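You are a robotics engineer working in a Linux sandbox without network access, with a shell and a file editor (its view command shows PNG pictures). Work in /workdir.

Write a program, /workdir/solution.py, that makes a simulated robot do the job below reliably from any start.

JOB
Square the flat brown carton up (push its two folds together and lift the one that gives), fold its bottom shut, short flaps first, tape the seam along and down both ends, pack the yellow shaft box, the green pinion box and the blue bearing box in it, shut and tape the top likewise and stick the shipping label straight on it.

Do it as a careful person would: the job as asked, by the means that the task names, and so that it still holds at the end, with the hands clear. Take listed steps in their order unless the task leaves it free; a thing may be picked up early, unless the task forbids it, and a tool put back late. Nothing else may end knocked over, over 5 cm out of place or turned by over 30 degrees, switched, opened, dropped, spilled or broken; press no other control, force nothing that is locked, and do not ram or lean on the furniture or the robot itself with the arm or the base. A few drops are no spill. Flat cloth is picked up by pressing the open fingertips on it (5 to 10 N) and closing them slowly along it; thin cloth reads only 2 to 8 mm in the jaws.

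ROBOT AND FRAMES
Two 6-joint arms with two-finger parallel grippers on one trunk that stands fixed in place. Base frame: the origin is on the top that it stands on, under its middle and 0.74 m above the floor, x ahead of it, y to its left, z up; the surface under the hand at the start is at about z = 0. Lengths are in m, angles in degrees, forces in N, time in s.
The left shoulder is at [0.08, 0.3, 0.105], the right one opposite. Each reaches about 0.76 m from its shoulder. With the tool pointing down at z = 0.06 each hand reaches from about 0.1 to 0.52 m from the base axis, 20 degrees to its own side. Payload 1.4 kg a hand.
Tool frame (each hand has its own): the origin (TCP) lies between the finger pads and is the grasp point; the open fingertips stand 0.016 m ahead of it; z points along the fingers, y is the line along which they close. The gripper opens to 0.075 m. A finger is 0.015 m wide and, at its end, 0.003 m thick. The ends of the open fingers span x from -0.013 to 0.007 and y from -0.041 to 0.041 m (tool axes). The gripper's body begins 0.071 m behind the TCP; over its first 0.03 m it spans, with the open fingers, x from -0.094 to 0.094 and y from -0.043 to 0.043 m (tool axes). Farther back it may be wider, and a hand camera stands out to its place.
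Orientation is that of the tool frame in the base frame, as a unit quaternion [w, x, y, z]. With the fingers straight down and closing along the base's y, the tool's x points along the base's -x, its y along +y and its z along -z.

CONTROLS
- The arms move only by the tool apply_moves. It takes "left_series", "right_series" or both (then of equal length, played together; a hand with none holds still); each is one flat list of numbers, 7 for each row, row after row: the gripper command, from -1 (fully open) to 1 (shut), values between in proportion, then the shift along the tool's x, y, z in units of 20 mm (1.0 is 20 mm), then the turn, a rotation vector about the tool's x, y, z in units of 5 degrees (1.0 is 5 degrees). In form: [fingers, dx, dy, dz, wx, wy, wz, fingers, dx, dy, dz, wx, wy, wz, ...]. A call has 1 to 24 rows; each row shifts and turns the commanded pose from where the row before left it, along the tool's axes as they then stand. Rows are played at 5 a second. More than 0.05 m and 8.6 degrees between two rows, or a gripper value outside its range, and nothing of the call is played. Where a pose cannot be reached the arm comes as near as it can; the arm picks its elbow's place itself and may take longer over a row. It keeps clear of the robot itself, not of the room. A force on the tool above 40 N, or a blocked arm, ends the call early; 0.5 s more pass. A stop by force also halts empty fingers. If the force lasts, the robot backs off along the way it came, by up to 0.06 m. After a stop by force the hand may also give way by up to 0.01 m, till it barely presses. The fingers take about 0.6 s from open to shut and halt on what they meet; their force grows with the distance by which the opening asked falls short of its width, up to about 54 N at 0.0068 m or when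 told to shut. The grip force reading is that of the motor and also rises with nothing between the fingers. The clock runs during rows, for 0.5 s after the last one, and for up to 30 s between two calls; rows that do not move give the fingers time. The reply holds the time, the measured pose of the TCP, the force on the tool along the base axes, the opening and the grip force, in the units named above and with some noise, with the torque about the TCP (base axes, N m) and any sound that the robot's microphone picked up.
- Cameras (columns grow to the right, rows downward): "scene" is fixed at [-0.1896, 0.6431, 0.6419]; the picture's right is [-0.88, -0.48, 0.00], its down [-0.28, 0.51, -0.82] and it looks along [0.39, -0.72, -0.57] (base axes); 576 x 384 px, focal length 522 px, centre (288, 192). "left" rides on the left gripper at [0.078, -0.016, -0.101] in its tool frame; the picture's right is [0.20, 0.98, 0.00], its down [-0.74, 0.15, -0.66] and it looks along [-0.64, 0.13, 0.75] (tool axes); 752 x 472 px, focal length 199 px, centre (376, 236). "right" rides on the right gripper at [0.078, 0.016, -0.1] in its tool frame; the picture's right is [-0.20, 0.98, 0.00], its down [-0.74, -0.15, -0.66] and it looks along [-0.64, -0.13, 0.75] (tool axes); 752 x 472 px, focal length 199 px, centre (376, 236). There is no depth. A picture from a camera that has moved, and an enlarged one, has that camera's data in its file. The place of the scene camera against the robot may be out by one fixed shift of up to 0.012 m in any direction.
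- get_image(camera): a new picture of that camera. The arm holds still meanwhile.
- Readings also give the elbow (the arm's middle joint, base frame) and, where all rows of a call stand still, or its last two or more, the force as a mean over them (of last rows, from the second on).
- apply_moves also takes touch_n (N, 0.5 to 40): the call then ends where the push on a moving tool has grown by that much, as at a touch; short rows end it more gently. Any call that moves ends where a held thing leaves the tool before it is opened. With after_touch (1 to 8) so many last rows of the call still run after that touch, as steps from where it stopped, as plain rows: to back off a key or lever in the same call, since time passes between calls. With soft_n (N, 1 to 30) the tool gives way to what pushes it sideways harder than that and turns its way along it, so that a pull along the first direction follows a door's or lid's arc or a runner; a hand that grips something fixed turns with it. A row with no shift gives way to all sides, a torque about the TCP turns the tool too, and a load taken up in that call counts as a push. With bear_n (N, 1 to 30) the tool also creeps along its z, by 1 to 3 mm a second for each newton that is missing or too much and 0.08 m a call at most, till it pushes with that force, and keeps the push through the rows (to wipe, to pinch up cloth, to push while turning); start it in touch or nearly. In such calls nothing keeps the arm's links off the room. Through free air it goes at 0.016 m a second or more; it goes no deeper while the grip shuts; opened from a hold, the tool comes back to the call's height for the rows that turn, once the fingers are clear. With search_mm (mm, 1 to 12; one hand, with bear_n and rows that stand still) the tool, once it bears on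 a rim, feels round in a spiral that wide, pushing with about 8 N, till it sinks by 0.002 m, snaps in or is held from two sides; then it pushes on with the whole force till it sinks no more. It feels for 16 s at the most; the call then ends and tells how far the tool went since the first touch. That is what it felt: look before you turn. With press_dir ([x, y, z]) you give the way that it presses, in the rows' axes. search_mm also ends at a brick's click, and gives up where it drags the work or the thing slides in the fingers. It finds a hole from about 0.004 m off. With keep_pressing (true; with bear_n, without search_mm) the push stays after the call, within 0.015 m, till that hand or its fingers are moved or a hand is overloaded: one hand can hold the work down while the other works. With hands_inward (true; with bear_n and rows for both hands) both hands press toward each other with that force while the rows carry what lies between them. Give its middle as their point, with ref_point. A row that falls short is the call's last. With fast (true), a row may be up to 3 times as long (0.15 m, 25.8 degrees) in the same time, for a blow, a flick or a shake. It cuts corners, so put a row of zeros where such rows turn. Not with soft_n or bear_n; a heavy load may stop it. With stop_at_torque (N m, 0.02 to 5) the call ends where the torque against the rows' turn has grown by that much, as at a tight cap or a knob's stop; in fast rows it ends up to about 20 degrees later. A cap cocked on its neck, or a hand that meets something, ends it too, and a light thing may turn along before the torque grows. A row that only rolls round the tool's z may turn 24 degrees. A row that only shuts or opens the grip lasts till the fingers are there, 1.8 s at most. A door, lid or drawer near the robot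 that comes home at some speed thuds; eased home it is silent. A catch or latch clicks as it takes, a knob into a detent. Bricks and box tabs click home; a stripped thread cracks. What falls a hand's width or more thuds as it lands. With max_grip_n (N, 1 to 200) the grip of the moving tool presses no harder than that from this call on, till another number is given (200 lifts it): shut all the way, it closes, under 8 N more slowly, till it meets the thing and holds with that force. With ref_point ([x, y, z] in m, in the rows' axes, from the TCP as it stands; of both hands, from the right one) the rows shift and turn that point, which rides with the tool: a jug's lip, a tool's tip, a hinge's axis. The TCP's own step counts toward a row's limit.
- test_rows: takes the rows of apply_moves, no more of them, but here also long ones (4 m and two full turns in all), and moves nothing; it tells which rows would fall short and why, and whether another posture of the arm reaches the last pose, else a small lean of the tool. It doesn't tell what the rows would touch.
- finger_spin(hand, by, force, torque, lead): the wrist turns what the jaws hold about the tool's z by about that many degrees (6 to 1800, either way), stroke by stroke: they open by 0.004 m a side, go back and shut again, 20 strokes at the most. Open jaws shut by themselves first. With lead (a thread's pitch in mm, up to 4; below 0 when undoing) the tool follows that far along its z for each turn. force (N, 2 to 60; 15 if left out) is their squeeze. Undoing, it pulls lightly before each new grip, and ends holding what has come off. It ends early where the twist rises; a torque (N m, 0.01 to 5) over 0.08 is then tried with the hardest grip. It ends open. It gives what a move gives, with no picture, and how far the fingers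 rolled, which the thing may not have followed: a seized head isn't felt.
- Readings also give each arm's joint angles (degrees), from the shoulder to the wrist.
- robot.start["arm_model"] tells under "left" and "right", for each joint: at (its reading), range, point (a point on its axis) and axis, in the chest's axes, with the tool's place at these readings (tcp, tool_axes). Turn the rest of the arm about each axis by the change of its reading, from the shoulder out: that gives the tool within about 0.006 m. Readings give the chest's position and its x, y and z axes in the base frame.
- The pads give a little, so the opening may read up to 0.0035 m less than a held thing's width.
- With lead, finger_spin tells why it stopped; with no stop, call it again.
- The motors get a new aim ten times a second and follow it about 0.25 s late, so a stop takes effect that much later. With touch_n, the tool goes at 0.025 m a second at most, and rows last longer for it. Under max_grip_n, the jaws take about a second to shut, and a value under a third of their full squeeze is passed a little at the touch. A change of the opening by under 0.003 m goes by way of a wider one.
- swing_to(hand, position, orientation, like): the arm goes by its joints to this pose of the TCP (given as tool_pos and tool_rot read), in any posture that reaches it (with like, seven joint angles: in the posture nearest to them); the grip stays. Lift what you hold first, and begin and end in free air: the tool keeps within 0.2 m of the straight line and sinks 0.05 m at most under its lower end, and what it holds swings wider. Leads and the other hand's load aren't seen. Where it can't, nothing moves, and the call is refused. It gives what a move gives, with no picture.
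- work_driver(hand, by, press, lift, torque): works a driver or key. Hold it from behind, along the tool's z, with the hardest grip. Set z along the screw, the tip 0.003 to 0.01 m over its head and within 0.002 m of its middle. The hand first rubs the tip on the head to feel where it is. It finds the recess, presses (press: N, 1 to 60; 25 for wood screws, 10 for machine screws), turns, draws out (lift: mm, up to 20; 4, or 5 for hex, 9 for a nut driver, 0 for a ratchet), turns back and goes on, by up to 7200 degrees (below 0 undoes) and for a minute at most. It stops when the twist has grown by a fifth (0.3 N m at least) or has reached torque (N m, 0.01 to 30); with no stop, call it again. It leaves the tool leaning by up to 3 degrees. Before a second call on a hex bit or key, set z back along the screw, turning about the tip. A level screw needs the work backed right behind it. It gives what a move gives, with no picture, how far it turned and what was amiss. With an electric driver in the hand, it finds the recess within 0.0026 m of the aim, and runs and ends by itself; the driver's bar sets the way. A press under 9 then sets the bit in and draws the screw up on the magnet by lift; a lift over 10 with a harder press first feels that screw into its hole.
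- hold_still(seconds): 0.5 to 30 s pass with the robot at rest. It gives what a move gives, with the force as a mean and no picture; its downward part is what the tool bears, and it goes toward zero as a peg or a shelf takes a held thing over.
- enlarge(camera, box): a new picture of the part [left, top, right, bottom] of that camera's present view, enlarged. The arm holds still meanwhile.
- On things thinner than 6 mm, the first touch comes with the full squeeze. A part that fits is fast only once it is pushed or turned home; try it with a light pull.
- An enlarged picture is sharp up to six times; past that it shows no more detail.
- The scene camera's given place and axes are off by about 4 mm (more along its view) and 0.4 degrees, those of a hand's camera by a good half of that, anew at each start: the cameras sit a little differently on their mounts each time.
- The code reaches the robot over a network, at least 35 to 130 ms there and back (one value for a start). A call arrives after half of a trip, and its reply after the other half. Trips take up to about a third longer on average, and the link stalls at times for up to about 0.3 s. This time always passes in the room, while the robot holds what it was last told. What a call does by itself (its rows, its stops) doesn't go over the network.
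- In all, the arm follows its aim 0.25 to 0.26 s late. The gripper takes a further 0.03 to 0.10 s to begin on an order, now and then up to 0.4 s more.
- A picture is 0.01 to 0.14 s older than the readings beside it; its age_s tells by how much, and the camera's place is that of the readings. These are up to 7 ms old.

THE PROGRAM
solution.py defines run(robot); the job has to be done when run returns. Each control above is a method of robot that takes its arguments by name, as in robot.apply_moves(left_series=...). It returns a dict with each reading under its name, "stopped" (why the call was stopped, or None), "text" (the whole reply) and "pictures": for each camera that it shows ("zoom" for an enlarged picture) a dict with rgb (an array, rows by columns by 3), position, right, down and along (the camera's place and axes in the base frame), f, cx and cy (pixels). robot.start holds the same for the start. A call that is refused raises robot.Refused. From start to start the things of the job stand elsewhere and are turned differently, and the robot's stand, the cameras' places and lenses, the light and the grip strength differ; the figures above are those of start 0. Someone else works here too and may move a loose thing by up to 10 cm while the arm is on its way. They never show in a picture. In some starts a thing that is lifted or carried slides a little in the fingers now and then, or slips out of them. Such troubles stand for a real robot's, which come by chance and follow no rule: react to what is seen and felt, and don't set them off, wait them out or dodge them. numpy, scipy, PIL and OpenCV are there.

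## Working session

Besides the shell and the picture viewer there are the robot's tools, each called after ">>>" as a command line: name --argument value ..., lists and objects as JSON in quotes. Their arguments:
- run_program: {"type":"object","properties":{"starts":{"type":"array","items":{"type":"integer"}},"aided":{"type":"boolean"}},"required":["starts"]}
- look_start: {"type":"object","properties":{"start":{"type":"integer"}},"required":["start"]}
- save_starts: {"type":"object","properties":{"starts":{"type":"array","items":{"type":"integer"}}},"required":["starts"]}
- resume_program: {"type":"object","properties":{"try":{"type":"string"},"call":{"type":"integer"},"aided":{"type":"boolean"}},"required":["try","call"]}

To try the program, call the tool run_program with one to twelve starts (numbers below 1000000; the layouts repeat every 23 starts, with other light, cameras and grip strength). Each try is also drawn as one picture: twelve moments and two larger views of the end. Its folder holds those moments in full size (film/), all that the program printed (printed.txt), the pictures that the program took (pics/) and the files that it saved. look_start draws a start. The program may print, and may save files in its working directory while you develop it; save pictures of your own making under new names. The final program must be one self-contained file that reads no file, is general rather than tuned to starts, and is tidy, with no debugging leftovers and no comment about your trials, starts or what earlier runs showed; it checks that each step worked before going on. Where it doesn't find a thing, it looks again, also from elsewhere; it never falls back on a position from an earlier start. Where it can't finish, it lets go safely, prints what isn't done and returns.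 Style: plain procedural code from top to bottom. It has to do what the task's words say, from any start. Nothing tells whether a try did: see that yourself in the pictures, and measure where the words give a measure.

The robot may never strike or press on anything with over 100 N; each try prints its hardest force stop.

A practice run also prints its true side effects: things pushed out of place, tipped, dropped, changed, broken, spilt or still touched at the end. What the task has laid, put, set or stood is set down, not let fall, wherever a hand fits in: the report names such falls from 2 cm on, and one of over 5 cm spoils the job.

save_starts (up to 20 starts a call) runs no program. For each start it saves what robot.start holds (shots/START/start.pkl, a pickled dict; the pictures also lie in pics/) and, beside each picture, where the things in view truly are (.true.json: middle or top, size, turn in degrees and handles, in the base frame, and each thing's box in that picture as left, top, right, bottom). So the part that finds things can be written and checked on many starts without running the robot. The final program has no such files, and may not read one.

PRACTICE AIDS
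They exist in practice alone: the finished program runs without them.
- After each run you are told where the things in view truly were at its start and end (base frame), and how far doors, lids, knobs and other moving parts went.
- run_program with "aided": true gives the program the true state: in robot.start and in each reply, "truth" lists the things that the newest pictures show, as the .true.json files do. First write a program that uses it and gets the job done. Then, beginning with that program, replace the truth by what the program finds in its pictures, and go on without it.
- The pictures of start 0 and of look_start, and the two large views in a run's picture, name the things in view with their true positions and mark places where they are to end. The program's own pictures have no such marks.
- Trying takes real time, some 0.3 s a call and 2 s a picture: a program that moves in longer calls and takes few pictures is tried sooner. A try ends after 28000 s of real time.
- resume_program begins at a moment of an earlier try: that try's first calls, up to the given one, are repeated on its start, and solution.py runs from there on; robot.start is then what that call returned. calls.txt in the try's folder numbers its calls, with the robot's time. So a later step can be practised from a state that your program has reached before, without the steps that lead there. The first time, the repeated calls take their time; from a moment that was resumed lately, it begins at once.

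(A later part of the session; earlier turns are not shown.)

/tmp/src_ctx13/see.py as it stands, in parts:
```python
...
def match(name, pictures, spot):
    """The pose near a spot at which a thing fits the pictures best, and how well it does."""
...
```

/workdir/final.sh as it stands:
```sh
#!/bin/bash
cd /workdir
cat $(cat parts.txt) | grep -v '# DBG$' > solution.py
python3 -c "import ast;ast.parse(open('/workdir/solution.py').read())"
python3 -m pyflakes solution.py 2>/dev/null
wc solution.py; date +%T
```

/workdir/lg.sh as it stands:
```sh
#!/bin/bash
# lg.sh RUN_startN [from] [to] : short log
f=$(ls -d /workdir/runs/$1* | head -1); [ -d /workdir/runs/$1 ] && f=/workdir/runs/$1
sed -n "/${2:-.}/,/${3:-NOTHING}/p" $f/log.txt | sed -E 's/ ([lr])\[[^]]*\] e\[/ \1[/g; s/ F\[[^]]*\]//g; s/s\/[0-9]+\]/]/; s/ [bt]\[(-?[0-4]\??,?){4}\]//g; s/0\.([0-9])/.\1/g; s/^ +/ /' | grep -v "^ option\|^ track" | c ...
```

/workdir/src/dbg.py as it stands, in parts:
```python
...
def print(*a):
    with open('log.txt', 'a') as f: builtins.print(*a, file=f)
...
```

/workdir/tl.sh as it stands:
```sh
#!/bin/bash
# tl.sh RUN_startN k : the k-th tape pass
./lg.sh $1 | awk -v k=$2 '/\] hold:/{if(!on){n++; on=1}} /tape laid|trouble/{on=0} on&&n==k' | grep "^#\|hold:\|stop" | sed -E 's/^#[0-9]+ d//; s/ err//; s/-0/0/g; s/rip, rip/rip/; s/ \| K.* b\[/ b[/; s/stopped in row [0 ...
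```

```bash
cd /workdir && ./tl.sh 079_start115 1 | cut -c1-130 | head -90; cat src/tape.py
```

```text
[446] hold: r[31 43 73] 18d b[90,90,90,90];[5 4 4] a76[-9 2 -15] K[-4 1] 1 ;[2 -1 7] a75[-10 2 -14] K[-4 1] 1 ;[12 0 4] a77[-10 2 


# ---------------------------------------------------------------- taping

def seam_frame():
    """In the middle of the carton's upper face, x along the seam and away from the robot."""
    K = CARTON["K"]
    return flat_pose(K[0, 3], K[1, 3], wrap(bearing(K[:3, 0]), 180), K[2, 3] + (HEIGHT + CARD) / 2)


def gun_hold(hand):
    """How to hold the gun where it lies and where it is to lie: from straight above, or leaning as far as the reach asks for."""
    holds = GUN_HOLD @ pose(R=rot(Y, -np.arange(0, 41, 4)))
    margins = [inverse(hand, G @ holds)[1] for G in (PLACE[GUN], STATE.get("gun rest", PLACE[GUN]))]
    return holds[np.argmax(np.minimum(np.min(margins, 0), 14))]


def gun_lifted(hand, T):
    """Two poses on the way up from the table; far out, the hand has to come nearer as it rises."""
    inward = (arm_base(hand) - T[:3, 3]) * (1, 1, 0)
    nearer = np.clip(np.linalg.norm(inward) - 0.3, 0, 0.07)
    return shifted(T, np.outer((0.025, 0.09), Z) + np.outer((nearer / 7, nearer), unit(inward)))


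def roll_colours(hand):
    """What the hand's camera shows on each square millimetre of the held gun's roll."""
    x, y = np.mgrid[-ROLL:ROLL:0.001, -ROLL:ROLL:0.001]
    picture = take(hand)
    picture["robot"][:] = False
    side = at(tool(hand) @ inv(STATE["gun hold"]), ROLL_MIDDLE + np.stack([x, y, 0 * x + 0.025], -1))
    return sampled(picture, side)["colours"] * (np.hypot(x, y) < ROLL - 0.006)


def gun_stayed(hand):
    """Make sure that the red hub shows as it did when the gun was taken; if not, the gun has slid and is laid down."""
    before, now = STATE["roll"], roll_colours(hand)
    changed = cv2.erode(np.uint8((before | now) & (RED | ORANGE) == RED | ORANGE), np.ones((2, 2))).sum()
    print("   hub", changed, np.count_nonzero(before & RED), np.count_nonzero(now & RED), np.count_nonzero(now & ORANGE))  # DBG
    if changed > 200:
        put_gun_down(hand)
        raise Slipped("the tape gun has slid in the fingers")


def take_gun(hand):
    GRIP[hand] = 0.075
    for _ in range(3):
        travel(hand, raised(hand, PLACE[GUN] @ gun_hold(hand), 0.07))
        if still_there(GUN, hand):
            break
    STATE["gun hold"] = gun_hold(hand)
    STATE.setdefault("gun home", PLACE[GUN])
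    STATE.setdefault("gun rest", PLACE[GUN])
    T = PLACE[GUN] @ STATE["gun hold"]
    GRIP[hand] = 0.06
    go(hand, [raised(hand, T, 0.06), shifted(T, 0.025 * Z), T], 0.08)
    jaws(hand, 0.0, max_grip_n=200)
    if abs(opening(hand) - 0.022) > 0.006:
        raise Slipped("the tape gun is not in the fingers")
    carrying(hand, carried(inv(STATE["gun hold"]), GUN_BALLS), 3.9)
    STATE["roll"] = roll_colours(hand)
    del WORLD[GUN]
    go(hand, gun_lifted(hand, T), 0.08)


def put_gun_down(hand):
    T = STATE["gun rest"] @ STATE["gun hold"]
    low, high = gun_lifted(hand, T)
    travel(hand, high)
    go(hand, [low, shifted(T, 0.006 * Z)], 0.08)
    carrying(hand)
    go(hand, T, 0.02)
    jaws(hand, 0.06)
    go(hand, [shifted(T, 0.025 * Z), raised(hand, T, 0.07)])
    put(GUN, STATE["gun rest"])
    still_there(GUN, hand)
    if gap(PLACE[GUN] @ STATE["gun hold"], T)[0] > 0.035:
        raise Slipped("the tape gun does not lie where it should")
    del STATE["gun rest"]


def gun_frame(S, x, z, lean):
    return S @ pose((x, 0, z), rot(Y, -lean) @ np.column_stack([-X, Z, Y]))


def gun_pose(S, x, z, lean, ahead=0.0, up=0.0):
    """The command that brings the roller to a place in the seam's plane and lets it press ahead and upward."""
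    T = gun_frame(S, x, z, lean) @ STATE["gun hold"]
    return pressing(TAPER, T, (at(S, (x, 0, z)), S[:3, :3] @ (ahead, 0, up)))


# The roller's way: place along the seam, height over it, the handle's slope, and the push ahead and upward.
# It rounds the far edge with little force, for there the soft arm would let it run away.
OUT = LENGTH / 2 + CARD + ROLLER
ONTO_THE_END = [(-OUT - 0.025, -0.024, 76, 0, 0), (-OUT, -0.024, 76, 1, 0), (-OUT, -0.024, 76, 5, 0)]
UP_THE_END = [(-OUT, -0.048, 76, 5.5, 0), (-OUT, -0.025, 76, 5.5, 0), (-OUT, -0.002, 76, 5.5, 0)]
OVER_THE_EDGE = [(-OUT, height, 76, 4.4, 0) for height in np.arange(0.007, 0.05, 0.007)]
ONTO_THE_SEAM = [(-OUT + 0.026, ROLLER, 76, 0.5, -1), (-OUT + 0.026, ROLLER, 76, 0.7, -5), (-0.09, ROLLER, 77, 0.7, -6.5)]
HANDLE_BACK = [(-0.09, ROLLER, slope, 0.5, -5) for slope in (83, 89)]
ALONG_THE_SEAM = [(-0.06, ROLLER, 77, 0.5, -6.5), (0, ROLLER, 68, 0.5, -6.5), (0.06, ROLLER, 54, 0.5, -6.5)]
ROUND_THE_EDGE = [(0.118, ROLLER, 40, 0.3, -6), (OUT - ROLLER, ROLLER, 35, 0, -2.5), (OUT + 0.008, 0.004, 32, 0, -1), (OUT + 0.006, -0.01, 28, 0, -0.5)]
DOWN_THE_END = [(OUT, -0.013, 25, -6.5, -0.5), (OUT, -0.055, 27, -6.5, -0.5)]
CUT_OFF = [(OUT, -0.05, slope, -4, 0) for slope in (45, 53, 60, 66)]


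def swept(S, way):
    """The balls that the arm with the gun fills on a way."""
    poses = np.array([gun_pose(S, *step[:3]) for step in way])
    return arm_balls(TAPER, inverse(TAPER, poses)[0], gripper_balls(TAPER)).reshape(-1, 4)


def roller():
    return (inv(seam_frame()) @ tool(TAPER) @ inv(STATE["gun hold"]))[:3, 3]


def holding(T, ahead=1.0):
    """The command with which the free hand holds the carton down against the roller's push.

    An arm that is told to be more than 0.1 m from where it is counts as blocked."""
    told = pressing(HOLDER, T, (at(T, TIP), -(16 if abs(ahead) >= 1 else 12) * Z - 0.3 * ahead * seam_frame()[:3, 0]))
    return blend(T, told, min(1, 0.093 / gap(T, told)[0]))


def roll(way, held):
    """Lead the gun along a way, steering it back to the seam, while the other hand keeps pressing. Returns what was heard."""
    steer, STATE["heard"] = STATE["steer"], ""
    for step in way:
        for _ in range(2):
            stopped = move({TAPER: gun_pose(seam_frame() @ pose(steer), *step), HOLDER: holding(held, step[3])}, 0.05, 22)
            gunlog(step)  # DBG
            if not stopped:
                break
        _, aside, height = roller()
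        if step[0] < 0.1 and (abs(aside) > 0.028 or height < step[1] - 0.025):
            raise Trouble("the roller has run off the seam")
        steer[1] = np.clip(steer[1] - 0.5 * aside, -0.012, 0.012)
    return STATE["heard"]


def stick(way, held):
    """Roll from a way's first place to its last. If no tape is heard coming off, the seam must lie to one side."""
    for aside in (0, -0.011, 0.022, -0.033):
        set_carton(K=shifted(CARTON["K"], aside * seam_frame()[:3, 1]))
        if aside: print("   stop: aside", aside)  # DBG
        roll(way[:1], held)
        if "rip" in roll(way[1:], held):
            return
    raise Trouble("the tape does not take")


def hold_down(spots, towards, rolls, width, way):
    """Press the free hand's fingers on the carton, where the gun will pass them by. Returns the pose that touches.

    Open fingers come from higher up, astride the seam, and take both long flaps down with them."""
    hand, S, astride = HOLDER, seam_frame(), width > 0.05
    k, toward, tilt, roll = grid(range(len(spots)), towards, np.arange(10, 61, 5), rolls)
    options = S @ touching(np.array(spots)[k], pointing(toward, tilt, roll), -Z, width)
    blocks = [carton_at(**{upper_end(): [90] * 4})] * 2
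    high, low = best_option(hand, np.stack([shifted(options, (0.065 if astride else 0.03) * Z), options], 1), width, blocks,
                            [swept(S, way) + (0, 0, 0, 0.018)] * 2, tilt / 150)
    GRIP[hand] = width
    travel(hand, high)
    if astride:
        carton_stayed()
    go(hand, [low, holding(low)], 0.06)
    set_carton(**{upper_end(): [90] * 4})
    sh("hold", [hand])  # DBG
    return low


def lift_off(held, dodges=()):
    """Take the free hand off the carton. If the other arm is in its way, that tries some other stands."""
    for dodge in (*dodges, None):
        if not go(HOLDER, [held, shifted(held, 0.03 * Z)], 0.08):
            return
        if dodge:
            roll([dodge], held)
    raise Trouble("the arms are in each other's way")


def bring_gun():
    carton_stayed()
    travel(TAPER, gun_pose(seam_frame(), -OUT - 0.04, 0, 76))
    gun_stayed(TAPER)


def lay_tape():
    """Up the near end, along the seam and down the far end. Where the roller meets the card tells how to correct its way."""
    steer = STATE["steer"] = np.zeros(3)
    held = hold_down([(0.088, 0, 0)], np.arange(-35, 36, 5), 0, 0.075, UP_THE_END + ONTO_THE_SEAM)
    stick(ONTO_THE_END, held)
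    steer[0] = np.clip(roller()[0] + OUT - 0.004, -0.015, 0.018)
    stick(UP_THE_END, held)
    steer[0] = np.clip(roller()[0] + OUT - 0.004, steer[0], steer[0] + 0.006)
    for step in OVER_THE_EDGE:
        if roller()[0] - steer[0] < 0.013 - OUT:
            roll([step], held)
    stick(ONTO_THE_SEAM, held)
    lift_off(held, HANDLE_BACK)
    held = hold_down([(x, -0.063, 0) for x in (-0.03, 0, 0.03)], np.arange(50, 131, 10), (-90, 0, 90), 0.01, ONTO_THE_SEAM + ALONG_THE_SEAM + ROUND_THE_EDGE + DOWN_THE_END)
    roll(ALONG_THE_SEAM, held)
    steer[2] = top = np.clip(roller()[2] - ROLLER, -0.008, 0.015)
    for _ in range(3):
        roll(ROUND_THE_EDGE, held)
        steer[2] -= np.clip(roller()[2] - top - ROUND_THE_EDGE[-1][1], 0, 0.008)
        roll(DOWN_THE_END[:1], held)
        if roller()[2] < top + 0.004:
            break
        steer[2] -= 0.005
    stick(DOWN_THE_END, held)
    for step in CUT_OFF:
        if "snap" in roll([step], held):
            break
    roll([(OUT + 0.05, -0.06, step[2], 0, 0), (OUT + 0.05, 0.03, 58, 0, 0)], held)
    lift_off(held)


def with_gun(hand, *actions):
    """Take the gun, do some things with it and put it down; take it up again whenever it slips out on the way."""
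    STATE["gun hand"] = hand
    for action in (*actions, lambda: put_gun_down(hand)):
        for tries_left in (3, 2, 1, 0):
            try:
                if not WEIGHT[hand]:
                    take_gun(hand)
                action()
                break
            except Slipped:
                lost(GUN, hand)
                if not tries_left or action is lay_tape:
                    raise


def is_taped(tails):
    """Whether tape shows all along the seam and so far down both ends. Taped card is richer in colour."""
    S, end = seam_frame(), LENGTH / 2 + CARD
    along, across = np.arange(-end - tails, end + tails, 0.002), np.linspace(-0.07, 0.07, 71)
    below = np.maximum(np.abs(along) - end, 0)
    track = np.column_stack([np.clip(along, -end, end), 0 * along, -below])
    outward = np.where(below[:, None] > 0, np.outer(np.sign(along), X), Z)
    pictures = [look(TAPER, at(S, (0.22, 0.12, 0.06)), at(S, (0.1, 0, -0.03))),
                look(HOLDER, at(S, (-0.25, -0.12, 0.12)), at(S, (-0.1, 0, -0.03)))]
    taped = np.zeros(len(track), bool)
    for picture in pictures + overview():
        strip = sampled(picture, at(S, track[:, None] + np.outer(across, Y)))
        richness = np.log((strip["rgb"][..., 0] + 1.0) / (strip["rgb"][..., 2] + 1.0))
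        plain = np.median(richness[:, np.abs(across) > 0.045], 1)
        sides = [np.median(richness[:, np.abs(across - y) < 0.005], 1) for y in (-0.007, 0.007)]
        in_view = np.sum(outward * unit(at(inv(S), picture["pose"][:3, 3]) - track), 1) > 0.3
        taped |= in_view & (plain > 0.2) & (np.minimum(*sides) > plain + 0.2)
    print("   tape", "".join("#" if t else "." for t in taped[::2]))  # DBG
    return np.convolve(taped, np.ones(5), "valid").all()


def taping_pose():
    """The carton in the work place, swung round the holding arm so far that the gun's handle will clear what stands beyond it."""
    def room(swing):
        S = swing @ flat_pose(*WORK[:2], SEAM_HEADING, HEIGHT)
        return min(0.03, off_blocks(carried(gun_frame(S, *DOWN_THE_END[-1][:3]), GUN_BALLS), things("carton", GUN, *BOXES)))

    swings = pose(arm_base(HOLDER), rot(Z, range(8))) @ pose(-arm_base(HOLDER))
    return max(swings, key=room) @ level_pose(SEAM_HEADING)


def tape_seam():
    """Lay a strip along the seam, and another one if that has left a gap."""
    for tails in (0.056, 0.038, 0.038):
        bring(taping_pose())
        with_gun(TAPER, bring_gun, lay_tape)
        mark("tape laid")  # DBG
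        see_carton()
        if is_taped(tails):
            return
    raise Trouble("the tape does not cover the seam")


def fold_shut():
    """Short flaps first, then the long ones, which stay half up until they are taped."""
    for _ in range(5):
        flaps = CARTON[upper_end()]
        if min(flaps[0::2]) < 70 and max(flaps[1::2]) < 40:
            bring(level_pose(SEAM_HEADING if upper_end() == "top" else 90))
            crease_short_flaps()
        elif min(flaps[1::2]) < 40:
            bring(level_pose(SEAM_HEADING) if upper_end() == "top" else taping_pose())
            crease_long_flaps()
        else:
            return
        see_carton()
        mark("flaps")  # DBG
    raise Trouble("the flaps do not stay down")
```

View /workdir/runs/079_start115/film.png

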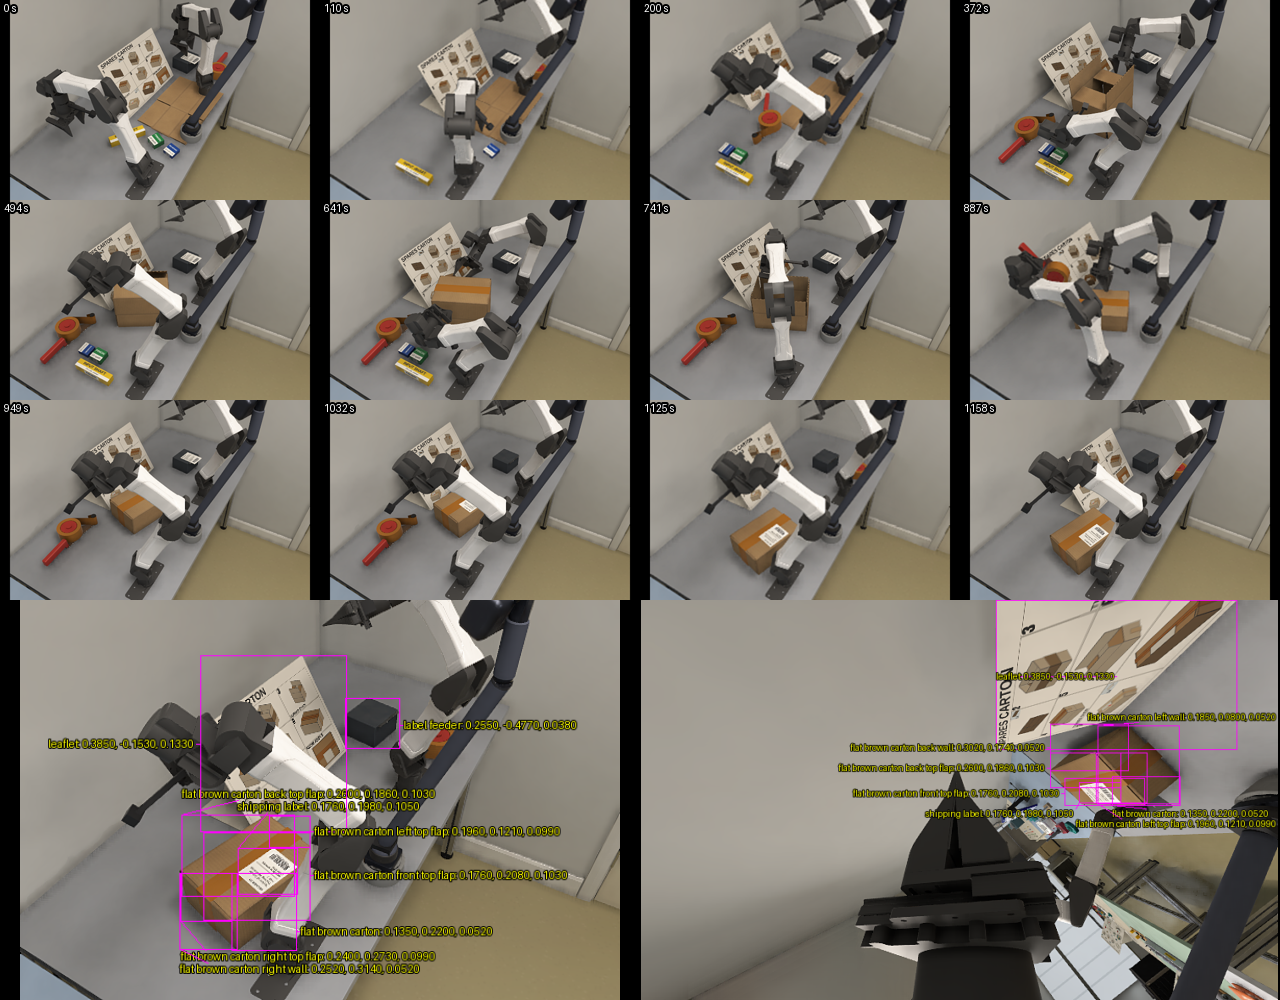

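```bash
cd /workdir && ./tl.sh 079_start115 1 | tr ';' '\n' | head -40 | tr '\n' ';'; echo; echo; ./tl.sh 079_start117 1 | tr ';' '\n' | head -40 | tr '\n' ';'
```

```text
[446] hold: r[31 43 73] 18d b[90,90,90,90];[5 4 4] a76[-9 2 -15] K[-4 1] 1 ;[2 -1 7] a75[-10 2 -14] K[-4 1] 1 ;[12 0 4] a77[-10 2 -14] K[2 4] 0 rip;[23 0 5] a77[-9 2 -13] K[15 3] 0 rip;[26 5 -1] a78[-11 2 -14] K[17 5] -1 rip;[26 2 -2] a78[-11 2 -14] K[17 5] -1 rip;[27 0 0] a77[-11 3 -14] K[17 5] -1 ;[2 -1 -1] a73[-11 2 -14] K[17 5] -1 ;[ 3 24 -31] a74[-10 3 -14] K[18 7] -2 rip;;

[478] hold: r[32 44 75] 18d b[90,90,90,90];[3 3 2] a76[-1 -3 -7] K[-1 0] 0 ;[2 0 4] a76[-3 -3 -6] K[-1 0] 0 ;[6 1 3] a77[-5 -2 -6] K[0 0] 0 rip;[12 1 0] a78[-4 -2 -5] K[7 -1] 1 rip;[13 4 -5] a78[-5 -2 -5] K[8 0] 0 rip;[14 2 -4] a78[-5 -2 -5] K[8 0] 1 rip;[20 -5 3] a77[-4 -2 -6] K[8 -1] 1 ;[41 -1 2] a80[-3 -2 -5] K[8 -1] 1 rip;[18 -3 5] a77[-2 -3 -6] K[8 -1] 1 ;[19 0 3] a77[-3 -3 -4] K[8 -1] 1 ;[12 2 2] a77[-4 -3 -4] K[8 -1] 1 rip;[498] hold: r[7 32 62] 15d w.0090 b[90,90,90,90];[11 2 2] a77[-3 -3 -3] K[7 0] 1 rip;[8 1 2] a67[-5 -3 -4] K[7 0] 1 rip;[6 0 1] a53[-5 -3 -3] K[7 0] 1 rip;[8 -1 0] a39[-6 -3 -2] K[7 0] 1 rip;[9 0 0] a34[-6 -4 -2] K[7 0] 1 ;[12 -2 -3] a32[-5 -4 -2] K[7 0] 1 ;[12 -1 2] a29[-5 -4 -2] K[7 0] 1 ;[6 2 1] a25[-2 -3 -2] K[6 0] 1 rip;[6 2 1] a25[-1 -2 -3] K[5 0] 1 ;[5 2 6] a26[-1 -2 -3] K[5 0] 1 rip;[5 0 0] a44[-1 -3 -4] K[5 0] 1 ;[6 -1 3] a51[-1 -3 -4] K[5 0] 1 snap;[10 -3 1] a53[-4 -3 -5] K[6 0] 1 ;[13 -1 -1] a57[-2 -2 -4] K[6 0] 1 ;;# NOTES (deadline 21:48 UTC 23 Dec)
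```

```bash
cd /workdir && python3 - <<'P'
import glob,re
for d in sorted(glob.glob('runs/07[349]_*')):
    L=open(d+'/log.txt').read().splitlines()
    passes=[];cur=None;holds=0
    for l in L:
        if ' hold: ' in l:
            if 'w0.00' not in l: cur=[];passes.append(cur)
            else: cur=None
        m=re.match(r'#\d+ d\[([^\]]*)\] a(\S+) err(\[[^\]]*\]|None) K\[([^\]]*)\] \S+ ?(.*)',l)
        if m and cur is not None: cur.append(m)
    for p in passes:
        if len(p)<7 or len(p)>13: continue
        print(d[5:].replace('start',''),' '.join(f"{float(m[1].split()[0]):.0f}" for m in p[2:]),'| K',' '.join(f"{float(m[4].split()[0]):.0f}" for m in (p[0],p[2],p[4],p[-3])),p[-3][3])
P
```

```text
073_69 6 13 15 15 23 15 19 14 | K -3 -3 7 7 [-8 1 -8]
073_70 1 1 2 2 1 7 31 2 3 -5 | K -6 -6 -6 -6 [-5 5 -6]
073_70 11 12 14 14 15 37 13 15 8 | K 4 4 6 6 [-5 5 -4]
073_71 5 12 13 13 22 15 17 12 | K -0 1 9 9 [-3 -8 -6]
073_71 7 7 10 10 12 41 16 18 10 | K -5 2 5 5 [-1 -6 -6]
073_72 11 11 14 14 14 15 25 14 12 6 | K 1 1 4 4 [-8 -2 -6]
073_73 8 10 12 14 17 18 20 37 14 15 10 | K -3 2 5 -2 [-3 -4 -5]
073_73 6 8 10 11 12 18 39 13 13 6 | K -3 -0 3 -1 [-4 -1 -4]
073_73 6 6 7 7 7 24 9 9 4 | K 1 1 1 1 [-2 -5 -2]
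073_75 9 9 10 10 10 24 13 14 9 | K 2 2 2 2 [-8 1 -9]
073_77 9 10 11 12 12 15 38 11 10 5 | K 0 0 2 2 [-10 -3 -10]
073_77 9 9 14 14 15 20 38 16 15 10 | K 3 3 7 7 [-8 -2 -12]
073_81 8 16 18 19 19 25 9 13 12 | K -0 -0 10 11 [-7 -2 -11]
073_81 6 5 10 10 10 18 41 14 13 5 | K -1 -1 3 3 [-5 -3 -10]
073_81 2 1 3 6 8 3 3 2 2 4 7 | K 3 3 3 3 [-3 -3 -5]
073_82 5 10 11 13 14 14 19 44 14 13 9 | K -2 -1 4 4 [-4 -4 -9]
073_82 3 4 4 4 4 9 29 8 8 2 | K -2 -2 -2 -2 [-2 -6 -5]
073_86 7 8 10 11 12 38 10 12 7 | K -0 1 3 1 [-5 -0 -5]
073_86 7 7 7 8 14 36 9 11 6 | K 2 2 2 2 [-4 -1 -6]
073_86 0 1 1 3 4 -1 -1 -1 -1 3 4 | K 2 2 2 2 [1 -0 -2]
073_88 10 13 13 14 18 44 16 16 10 | K 1 1 4 4 [-3 3 -4]
073_88 10 11 10 11 17 39 14 13 7 | K 1 1 1 1 [-5 3 -4]
073_88 -1 2 4 7 8 2 2 1 1 5 8 | K 1 1 1 1 [-2 3 -2]
073_91 5 5 8 9 9 10 34 11 13 5 | K -5 -3 0 -4 [-6 3 -6]
073_91 3 3 5 6 6 12 31 8 9 2 | K -3 -3 -1 -1 [-4 2 -8]
074_101 3 2 4 5 5 6 23 3 3 -1 | K -6 -5 -4 -4 [-3 2 -7]
074_101 3 3 3 4 8 24 3 3 -0 | K -3 -3 -3 -3 [-2 1 -2]
074_102 4 10 12 13 18 41 13 13 8 | K -4 -4 4 4 [-7 -0 -3]
074_102 4 4 10 10 16 37 12 11 7 | K -2 -2 3 3 [-6 -0 -6]
074_103 5 5 5 5 9 29 5 5 -1 | K -4 -4 -4 -4 [-7 0 -5]
074_106 13 17 21 22 23 27 47 21 20 14 | K 1 1 9 9 [-11 6 -6]
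074_106 14 14 15 15 15 20 44 21 21 13 | K 3 3 3 3 [-9 2 -5]
074_107 6 12 12 13 13 19 37 15 16 11 | K -0 -0 6 6 [-7 -1 -9]
074_107 9 10 10 11 11 10 17 35 13 14 8 | K 3 3 3 3 [-7 -2 -14]
074_107 5 6 6 9 11 8 8 7 6 8 9 | K 3 3 3 3 [-7 -3 -9]
074_108 6 6 7 7 7 14 37 10 10 2 | K -2 -2 -2 -2 [-6 6 -4]
074_110 1 1 1 1 0 4 5 25 2 4 1 | K -7 -7 -7 -7 [-5 2 -7]
074_110 9 10 14 15 15 30 16 19 15 | K 2 2 6 7 [-7 1 -8]
074_112 7 9 11 11 12 25 10 12 8 | K 0 1 3 3 [-5 -4 -5]
074_112 8 9 9 9 9 15 34 10 12 7 | K 3 3 3 3 [-4 -5 -6]
074_113 12 19 20 21 23 23 39 21 21 13 | K -0 0 8 7 [-10 4 -7]
074_113 9 10 10 11 11 17 36 14 15 8 | K 0 0 0 0 [-9 5 -8]
074_92 11 16 18 18 24 45 21 24 19 | K -4 1 9 9 [-8 2 -9]
074_92 4 4 4 4 7 32 8 11 3 | K -4 -4 -4 -4 [-7 3 -9]
074_92 -4 -2 -3 3 3 -2 -2 -2 -3 -1 3 | K -4 -4 -4 -4 [-3 2 -4]
074_99 13 16 18 18 20 29 16 17 14 | K 2 2 6 5 [-12 5 -9]
074_99 12 13 14 14 14 22 38 13 14 9 | K 3 3 3 3 [-9 2 -10]
079_115 12 23 26 26 27 2 3 | K -4 2 17 17 [-11 3 -14]
079_115 10 16 18 19 19 46 23 25 19 | K -3 0 9 9 [-8 1 -13]
079_115 2 7 8 8 11 37 14 16 9 | K -6 -6 0 0 [-7 1 -13]
079_115 0 5 6 8 8 4 4 4 3 4 9 | K 0 0 0 -0 [-5 0 -6]
079_117 6 12 13 14 20 41 18 19 12 | K -1 -0 8 8 [-2 -3 -6]
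079_117 5 4 6 6 14 36 12 13 6 | K -1 -1 0 0 [-3 -3 -6]
079_118 12 13 14 15 15 19 34 13 12 6 | K 1 1 2 2 [-8 5 -8]
079_118 13 14 14 15 14 22 38 14 13 7 | K 3 3 3 3 [-7 5 -6]
079_120 6 10 12 13 13 18 39 15 14 9 | K -2 -2 4 4 [-6 7 -7]
079_120 13 14 14 15 15 15 22 45 17 15 10 | K 5 5 5 5 [-6 8 -9]
079_126 9 18 19 20 37 17 18 13 | K -1 0 11 10 [-6 -1 -4]
079_126 8 8 8 9 32 13 13 9 | K 1 1 1 1 [-6 1 -3]
079_127 10 18 19 20 20 27 19 19 16 | K 1 2 11 11 [-7 -5 -9]
079_127 13 13 13 16 16 16 16 15 14 13 15 | K 13 13 13 13 [-4 -7 -7]
079_129 13 14 14 15 15 16 40 17 17 11 | K 3 3 3 3 [-11 1 -8]
079_130 5 6 6 6 6 19 6 8 4 | K -2 -2 -2 -2 [-9 3 -8]
079_130 6 7 7 8 8 8 15 33 8 9 5 | K -0 -0 -0 -0 [-8 5 -14]
079_132 6 9 11 12 13 23 11 12 6 | K -1 -1 4 2 [-5 1 -9]
079_132 6 6 9 9 9 24 9 10 4 | K 0 1 3 4 [-5 1 -9]
079_134 7 7 7 7 7 14 34 8 5 -0 | K -3 -2 -2 -2 [-5 -1 -3]
079_134 8 8 9 9 8 9 20 8 8 3 | K -1 -1 -1 -1 [-5 -1 -5]
079_136 11 19 20 21 22 31 18 18 13 | K -2 -1 8 7 [-11 5 -9]
079_136 11 11 11 11 11 12 34 15 13 8 | K 0 0 0 0 [-10 5 -10]
079_143 7 8 8 8 8 9 32 10 9 3 | K -0 -0 -0 -0 [-5 9 -8]
```

```bash
cd /workdir && sed -i 's/steer\[0\], steer\[0\] + 0.006)/steer[0], steer[0] + 0.014)/' src/tape.py && grep -n "0.014)" src/tape.py && ./mk.sh exp/e33.py
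```

```text
193:    steer[0] = np.clip(roller()[0] + OUT - 0.004, steer[0], steer[0] + 0.014)
11:59:54
```

>>> run_program --starts '[139,142,144,145,146,147,148,151,154,156,158,160]' --aided true

```text
start 139: the program ran to its end; ended at 980 s after 570 calls; force stops 0; side effects: none; picture: runs/080_start139/film.png
truly, at the start (base frame, m): yellow shaft box middle [0.191, -0.235, 0.017], turned -6.0 degrees; flat brown carton inside top [0.23, 0.155, 0.089], turned 90.0 degrees; green pinion box middle [0.192, -0.072, 0.015], turned 5.0 degrees; blue bearing box middle [0.334, -0.095, 0.01], turned -155.0 degrees; shipping label middle [0.042, 0.55, 0.075], turned 90.0 degrees; flat brown carton back bottom flap middle [0.279, 0.325, 0.012], turned to 0.0 degrees (shut 90.0, open 0.0); flat brown carton front bottom flap middle [0.279, 0.155, 0.002], turned to 0.0 degrees (shut 90.0, open 0.0); flat brown carton back wall middle [0.185, 0.325, 0.012], turned to 178.0 degrees (shut 90.0, open 0.0); flat brown carton left bottom flap middle [0.275, 0.12, 0.009], turned to 0.0 degrees (shut 90.0, open 0.0); flat brown carton left wall middle [0.185, 0.12, 0.009], turned to 2.0 degrees (shut 90.0, open 0.0); flat brown carton back top flap middle [0.091, 0.325, 0.012], turned to 0.0 degrees (shut 90.0, open 0.0); flat brown carton front top flap middle [0.091, 0.155, 0.002], turned to 0.0 degrees (shut 90.0, open 0.0); red tape gun middle [0.23, 0.636, 0.029], turned -82.0 degrees; flat brown carton left top flap middle [0.095, 0.12, 0.009], turned to 0.0 degrees (shut 90.0, open 0.0)
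truly, at the end (base frame, m): flat brown carton middle [0.287, -0.071, 0.052], turned -155.0 degrees; shipping label middle [0.26, -0.032, 0.105], turned -65.0 degrees; flat brown carton back top flap middle [0.231, 0.048, 0.103], turned to 90.0 degrees (shut 90.0, open 0.0); flat brown carton left top flap middle [0.321, 0.041, 0.099], turned to 90.0 degrees (shut 90.0, open 0.0); flat brown carton front top flap middle [0.269, -0.031, 0.103], turned to 90.3 degrees (shut 90.0, open 0.0); flat brown carton back wall middle [0.213, 0.087, 0.052], turned to 90.2 degrees (shut 90.0, open 0.0); flat brown carton right top flap middle [0.179, -0.025, 0.099], turned to 90.0 degrees (shut 90.0, open 0.0); flat brown carton left wall middle [0.36, 0.06, 0.052], turned to 89.8 degrees (shut 90.0, open 0.0)
truly, parts that move: flat brown carton back bottom flap turns from 90 (shut) to 0 (open) degrees: 0 at the start, -1.5 to 90.3 on the way, 90 at the end; flat brown carton front bottom flap turns from 90 (shut) to 0 (open) degrees: 0 at the start, -1.5 to 90.3 on the way, 90 at the end; flat brown carton back wall turns from 90 (shut) to 0 (open) degrees: 178 at the start, 45 to 178 on the way, 90.2 at the end; flat brown carton left bottom flap turns from 90 (shut) to 0 (open) degrees: 0 at the start, 0 to 142.4 on the way, 89.7 at the end; flat brown carton left wall turns from 90 (shut) to 0 (open) degrees: 2 at the start, 2 to 135 on the way, 89.8 at the end; flat brown carton back top flap turns from 90 (shut) to 0 (open) degrees: 0 at the start, -1.9 to 90.3 on the way, 90 at the end; flat brown carton front top flap turns from 90 (shut) to 0 (open) degrees: 0 at the start, -0.6 to 90.3 on the way, 90.3 at the end; flat brown carton left top flap turns from 90 (shut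) to 0 (open) degrees: 0 at the start, 0 to 125.7 on the way, 90 at the end

start 142: the program ran to its end; ended at 819 s after 493 calls; force stops 0; side effects: none; picture: runs/080_start142/film.png
truly, at the start (base frame, m): flat brown carton middle [0.184, 0.192, 0.002], turned 97.0 degrees; yellow shaft box middle [0.103, -0.1, 0.017], turned -80.0 degrees; flat brown carton inside top [0.229, 0.198, 0.089], turned 97.0 degrees; green pinion box middle [0.255, -0.172, 0.015], turned 33.0 degrees; blue bearing box middle [0.215, -0.051, 0.01], turned 134.0 degrees; shipping label middle [0.001, 0.66, 0.075], turned 103.0 degrees; flat brown carton front bottom flap middle [0.277, 0.204, 0.002], turned to 0.0 degrees (shut 90.0, open 0.0); flat brown carton back bottom flap middle [0.255, 0.372, 0.012], turned to 0.0 degrees (shut 90.0, open 0.0); flat brown carton left bottom flap middle [0.278, 0.169, 0.009], turned to 0.0 degrees (shut 90.0, open 0.0); flat brown carton back wall middle [0.162, 0.36, 0.012], turned to 178.0 degrees (shut 90.0, open 0.0); flat brown carton left wall middle [0.189, 0.157, 0.009], turned to 2.0 degrees (shut 90.0, open 0.0); flat brown carton front top flap middle [0.091, 0.18, 0.002], turned to 0.0 degrees (shut 90.0, open 0.0); flat brown carton back top flap middle [0.069, 0.348, 0.012], turned to 0.0 degrees (shut 90.0, open 0.0); flat brown carton left top flap middle [0.1, 0.145, 0.009], turned to 0.0 degrees (shut 90.0, open 0.0)
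truly, at the end (base frame, m): flat brown carton middle [0.276, -0.086, 0.052], turned -155.0 degrees; shipping label middle [0.249, -0.051, 0.105], turned -65.0 degrees; flat brown carton front top flap middle [0.258, -0.047, 0.103], turned to 90.2 degrees (shut 90.0, open 0.0); flat brown carton left top flap middle [0.309, 0.023, 0.099], turned to 89.9 degrees (shut 90.0, open 0.0); flat brown carton back top flap middle [0.216, 0.03, 0.103], turned to 90.0 degrees (shut 90.0, open 0.0); flat brown carton right top flap middle [0.165, -0.04, 0.099], turned to 89.9 degrees (shut 90.0, open 0.0); flat brown carton back wall middle [0.198, 0.069, 0.053], turned to 92.3 degrees (shut 90.0, open 0.0); flat brown carton left wall middle [0.348, 0.043, 0.052], turned to 87.7 degrees (shut 90.0, open 0.0)
truly, parts that move: flat brown carton front bottom flap turns from 90 (shut) to 0 (open) degrees: 0 at the start, 0 to 90.3 on the way, 90 at the end; flat brown carton back bottom flap turns from 90 (shut) to 0 (open) degrees: 0 at the start, 0 to 90.3 on the way, 90 at the end; flat brown carton left bottom flap turns from 90 (shut) to 0 (open) degrees: 0 at the start, 0 to 153 on the way, 89.8 at the end; flat brown carton back wall turns from 90 (shut) to 0 (open) degrees: 178 at the start, 45 to 178 on the way, 92.3 at the end; flat brown carton left wall turns from 90 (shut) to 0 (open) degrees: 2 at the start, 2 to 135 on the way, 87.7 at the end; flat brown carton front top flap turns from 90 (shut) to 0 (open) degrees: 0 at the start, -1.4 to 90.3 on the way, 90.2 at the end; flat brown carton back top flap turns from 90 (shut) to 0 (open) degrees: 0 at the start, -1.4 to 90.3 on the way, 90 at the end; flat brown carton left top flap turns from 90 (shut) to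 0 (open) degrees: 0 at the start, 0 to 125.1 on the way, 89.9 at the end

start 144: the program ran to its end; ended at 814 s after 493 calls; force stops 0; side effects: none; picture: runs/080_start144/film.png
truly, at the start (base frame, m): flat brown carton middle [0.219, 0.107, 0.002], turned 89.0 degrees; yellow shaft box middle [0.152, -0.094, 0.017], turned 153.0 degrees; flat brown carton inside top [0.264, 0.106, 0.089], turned 89.0 degrees; green pinion box middle [0.323, -0.15, 0.015], turned -67.0 degrees; blue bearing box middle [0.321, -0.063, 0.01], turned 118.0 degrees; shipping label middle [0.042, 0.5, 0.075], turned 90.0 degrees; flat brown carton back bottom flap middle [0.315, 0.275, 0.012], turned to 0.0 degrees (shut 90.0, open 0.0); flat brown carton back wall middle [0.222, 0.276, 0.012], turned to 178.0 degrees (shut 90.0, open 0.0); flat brown carton front bottom flap middle [0.313, 0.105, 0.002], turned to 0.0 degrees (shut 90.0, open 0.0); flat brown carton left bottom flap middle [0.309, 0.07, 0.009], turned to 0.0 degrees (shut 90.0, open 0.0); flat brown carton back top flap middle [0.128, 0.278, 0.012], turned to 0.0 degrees (shut 90.0, open 0.0); flat brown carton left wall middle [0.219, 0.071, 0.009], turned to 2.0 degrees (shut 90.0, open 0.0); red tape gun middle [0.23, 0.586, 0.029], turned -82.0 degrees; flat brown carton front top flap middle [0.126, 0.108, 0.002], turned to 0.0 degrees (shut 90.0, open 0.0); flat brown carton left top flap middle [0.129, 0.073, 0.009], turned to 0.0 degrees (shut 90.0, open 0.0); label feeder middle [0.009, 0.5, 0.038], turned 90.0 degrees
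truly, at the end (base frame, m): flat brown carton middle [0.28, -0.078, 0.052], turned -154.0 degrees; shipping label middle [0.239, -0.046, 0.105], turned -64.0 degrees; flat brown carton front top flap middle [0.262, -0.039, 0.103], turned to 90.0 degrees (shut 90.0, open 0.0); flat brown carton left top flap middle [0.311, 0.032, 0.099], turned to 89.7 degrees (shut 90.0, open 0.0); flat brown carton back top flap middle [0.218, 0.037, 0.103], turned to 90.0 degrees (shut 90.0, open 0.0); flat brown carton right top flap middle [0.169, -0.034, 0.098], turned to 91.0 degrees (shut 90.0, open 0.0); flat brown carton back wall middle [0.199, 0.076, 0.052], turned to 92.0 degrees (shut 90.0, open 0.0); flat brown carton left wall middle [0.349, 0.052, 0.052], turned to 88.0 degrees (shut 90.0, open 0.0)
truly, parts that move: flat brown carton back bottom flap turns from 90 (shut) to 0 (open) degrees: 0 at the start, 0 to 90.3 on the way, 90 at the end; flat brown carton back wall turns from 90 (shut) to 0 (open) degrees: 178 at the start, 45 to 178 on the way, 92 at the end; flat brown carton front bottom flap turns from 90 (shut) to 0 (open) degrees: 0 at the start, 0 to 90.3 on the way, 90 at the end; flat brown carton left bottom flap turns from 90 (shut) to 0 (open) degrees: 0 at the start, 0 to 147.4 on the way, 89.8 at the end; flat brown carton back top flap turns from 90 (shut) to 0 (open) degrees: 0 at the start, -1 to 90.3 on the way, 90 at the end; flat brown carton left wall turns from 90 (shut) to 0 (open) degrees: 2 at the start, 2 to 135 on the way, 88 at the end; flat brown carton front top flap turns from 90 (shut) to 0 (open) degrees: 0 at the start, -0.8 to 90.3 on the way, 90 at the end; flat brown carton left top flap turns from 90 (shut) to 0 (open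) degrees: 0 at the start, 0 to 124.6 on the way, 89.7 at the end

start 145: the program ran to its end; ended at 887 s after 517 calls; force stops 0; side effects: none; picture: runs/080_start145/film.png
truly, at the start (base frame, m): flat brown carton middle [0.235, 0.205, 0.002], turned 90.0 degrees; yellow shaft box middle [0.212, -0.026, 0.017], turned -76.0 degrees; flat brown carton inside top [0.28, 0.205, 0.089], turned 90.0 degrees; green pinion box middle [0.277, -0.183, 0.015], turned 127.0 degrees; blue bearing box middle [0.177, -0.158, 0.01], turned -85.0 degrees; shipping label middle [0.092, 0.6, 0.075], turned 90.0 degrees; flat brown carton back bottom flap middle [0.329, 0.375, 0.012], turned to 0.0 degrees (shut 90.0, open 0.0); flat brown carton front bottom flap middle [0.329, 0.205, 0.002], turned to 0.0 degrees (shut 90.0, open 0.0); flat brown carton left bottom flap middle [0.325, 0.17, 0.009], turned to 0.0 degrees (shut 90.0, open 0.0); flat brown carton back wall middle [0.235, 0.375, 0.012], turned to 178.0 degrees (shut 90.0, open 0.0); flat brown carton left wall middle [0.235, 0.17, 0.009], turned to 2.0 degrees (shut 90.0, open 0.0); flat brown carton back top flap middle [0.141, 0.375, 0.012], turned to 0.0 degrees (shut 90.0, open 0.0); flat brown carton front top flap middle [0.141, 0.205, 0.002], turned to 0.0 degrees (shut 90.0, open 0.0); flat brown carton left top flap middle [0.145, 0.17, 0.009], turned to 0.0 degrees (shut 90.0, open 0.0); red tape gun middle [0.28, 0.686, 0.029], turned -82.0 degrees
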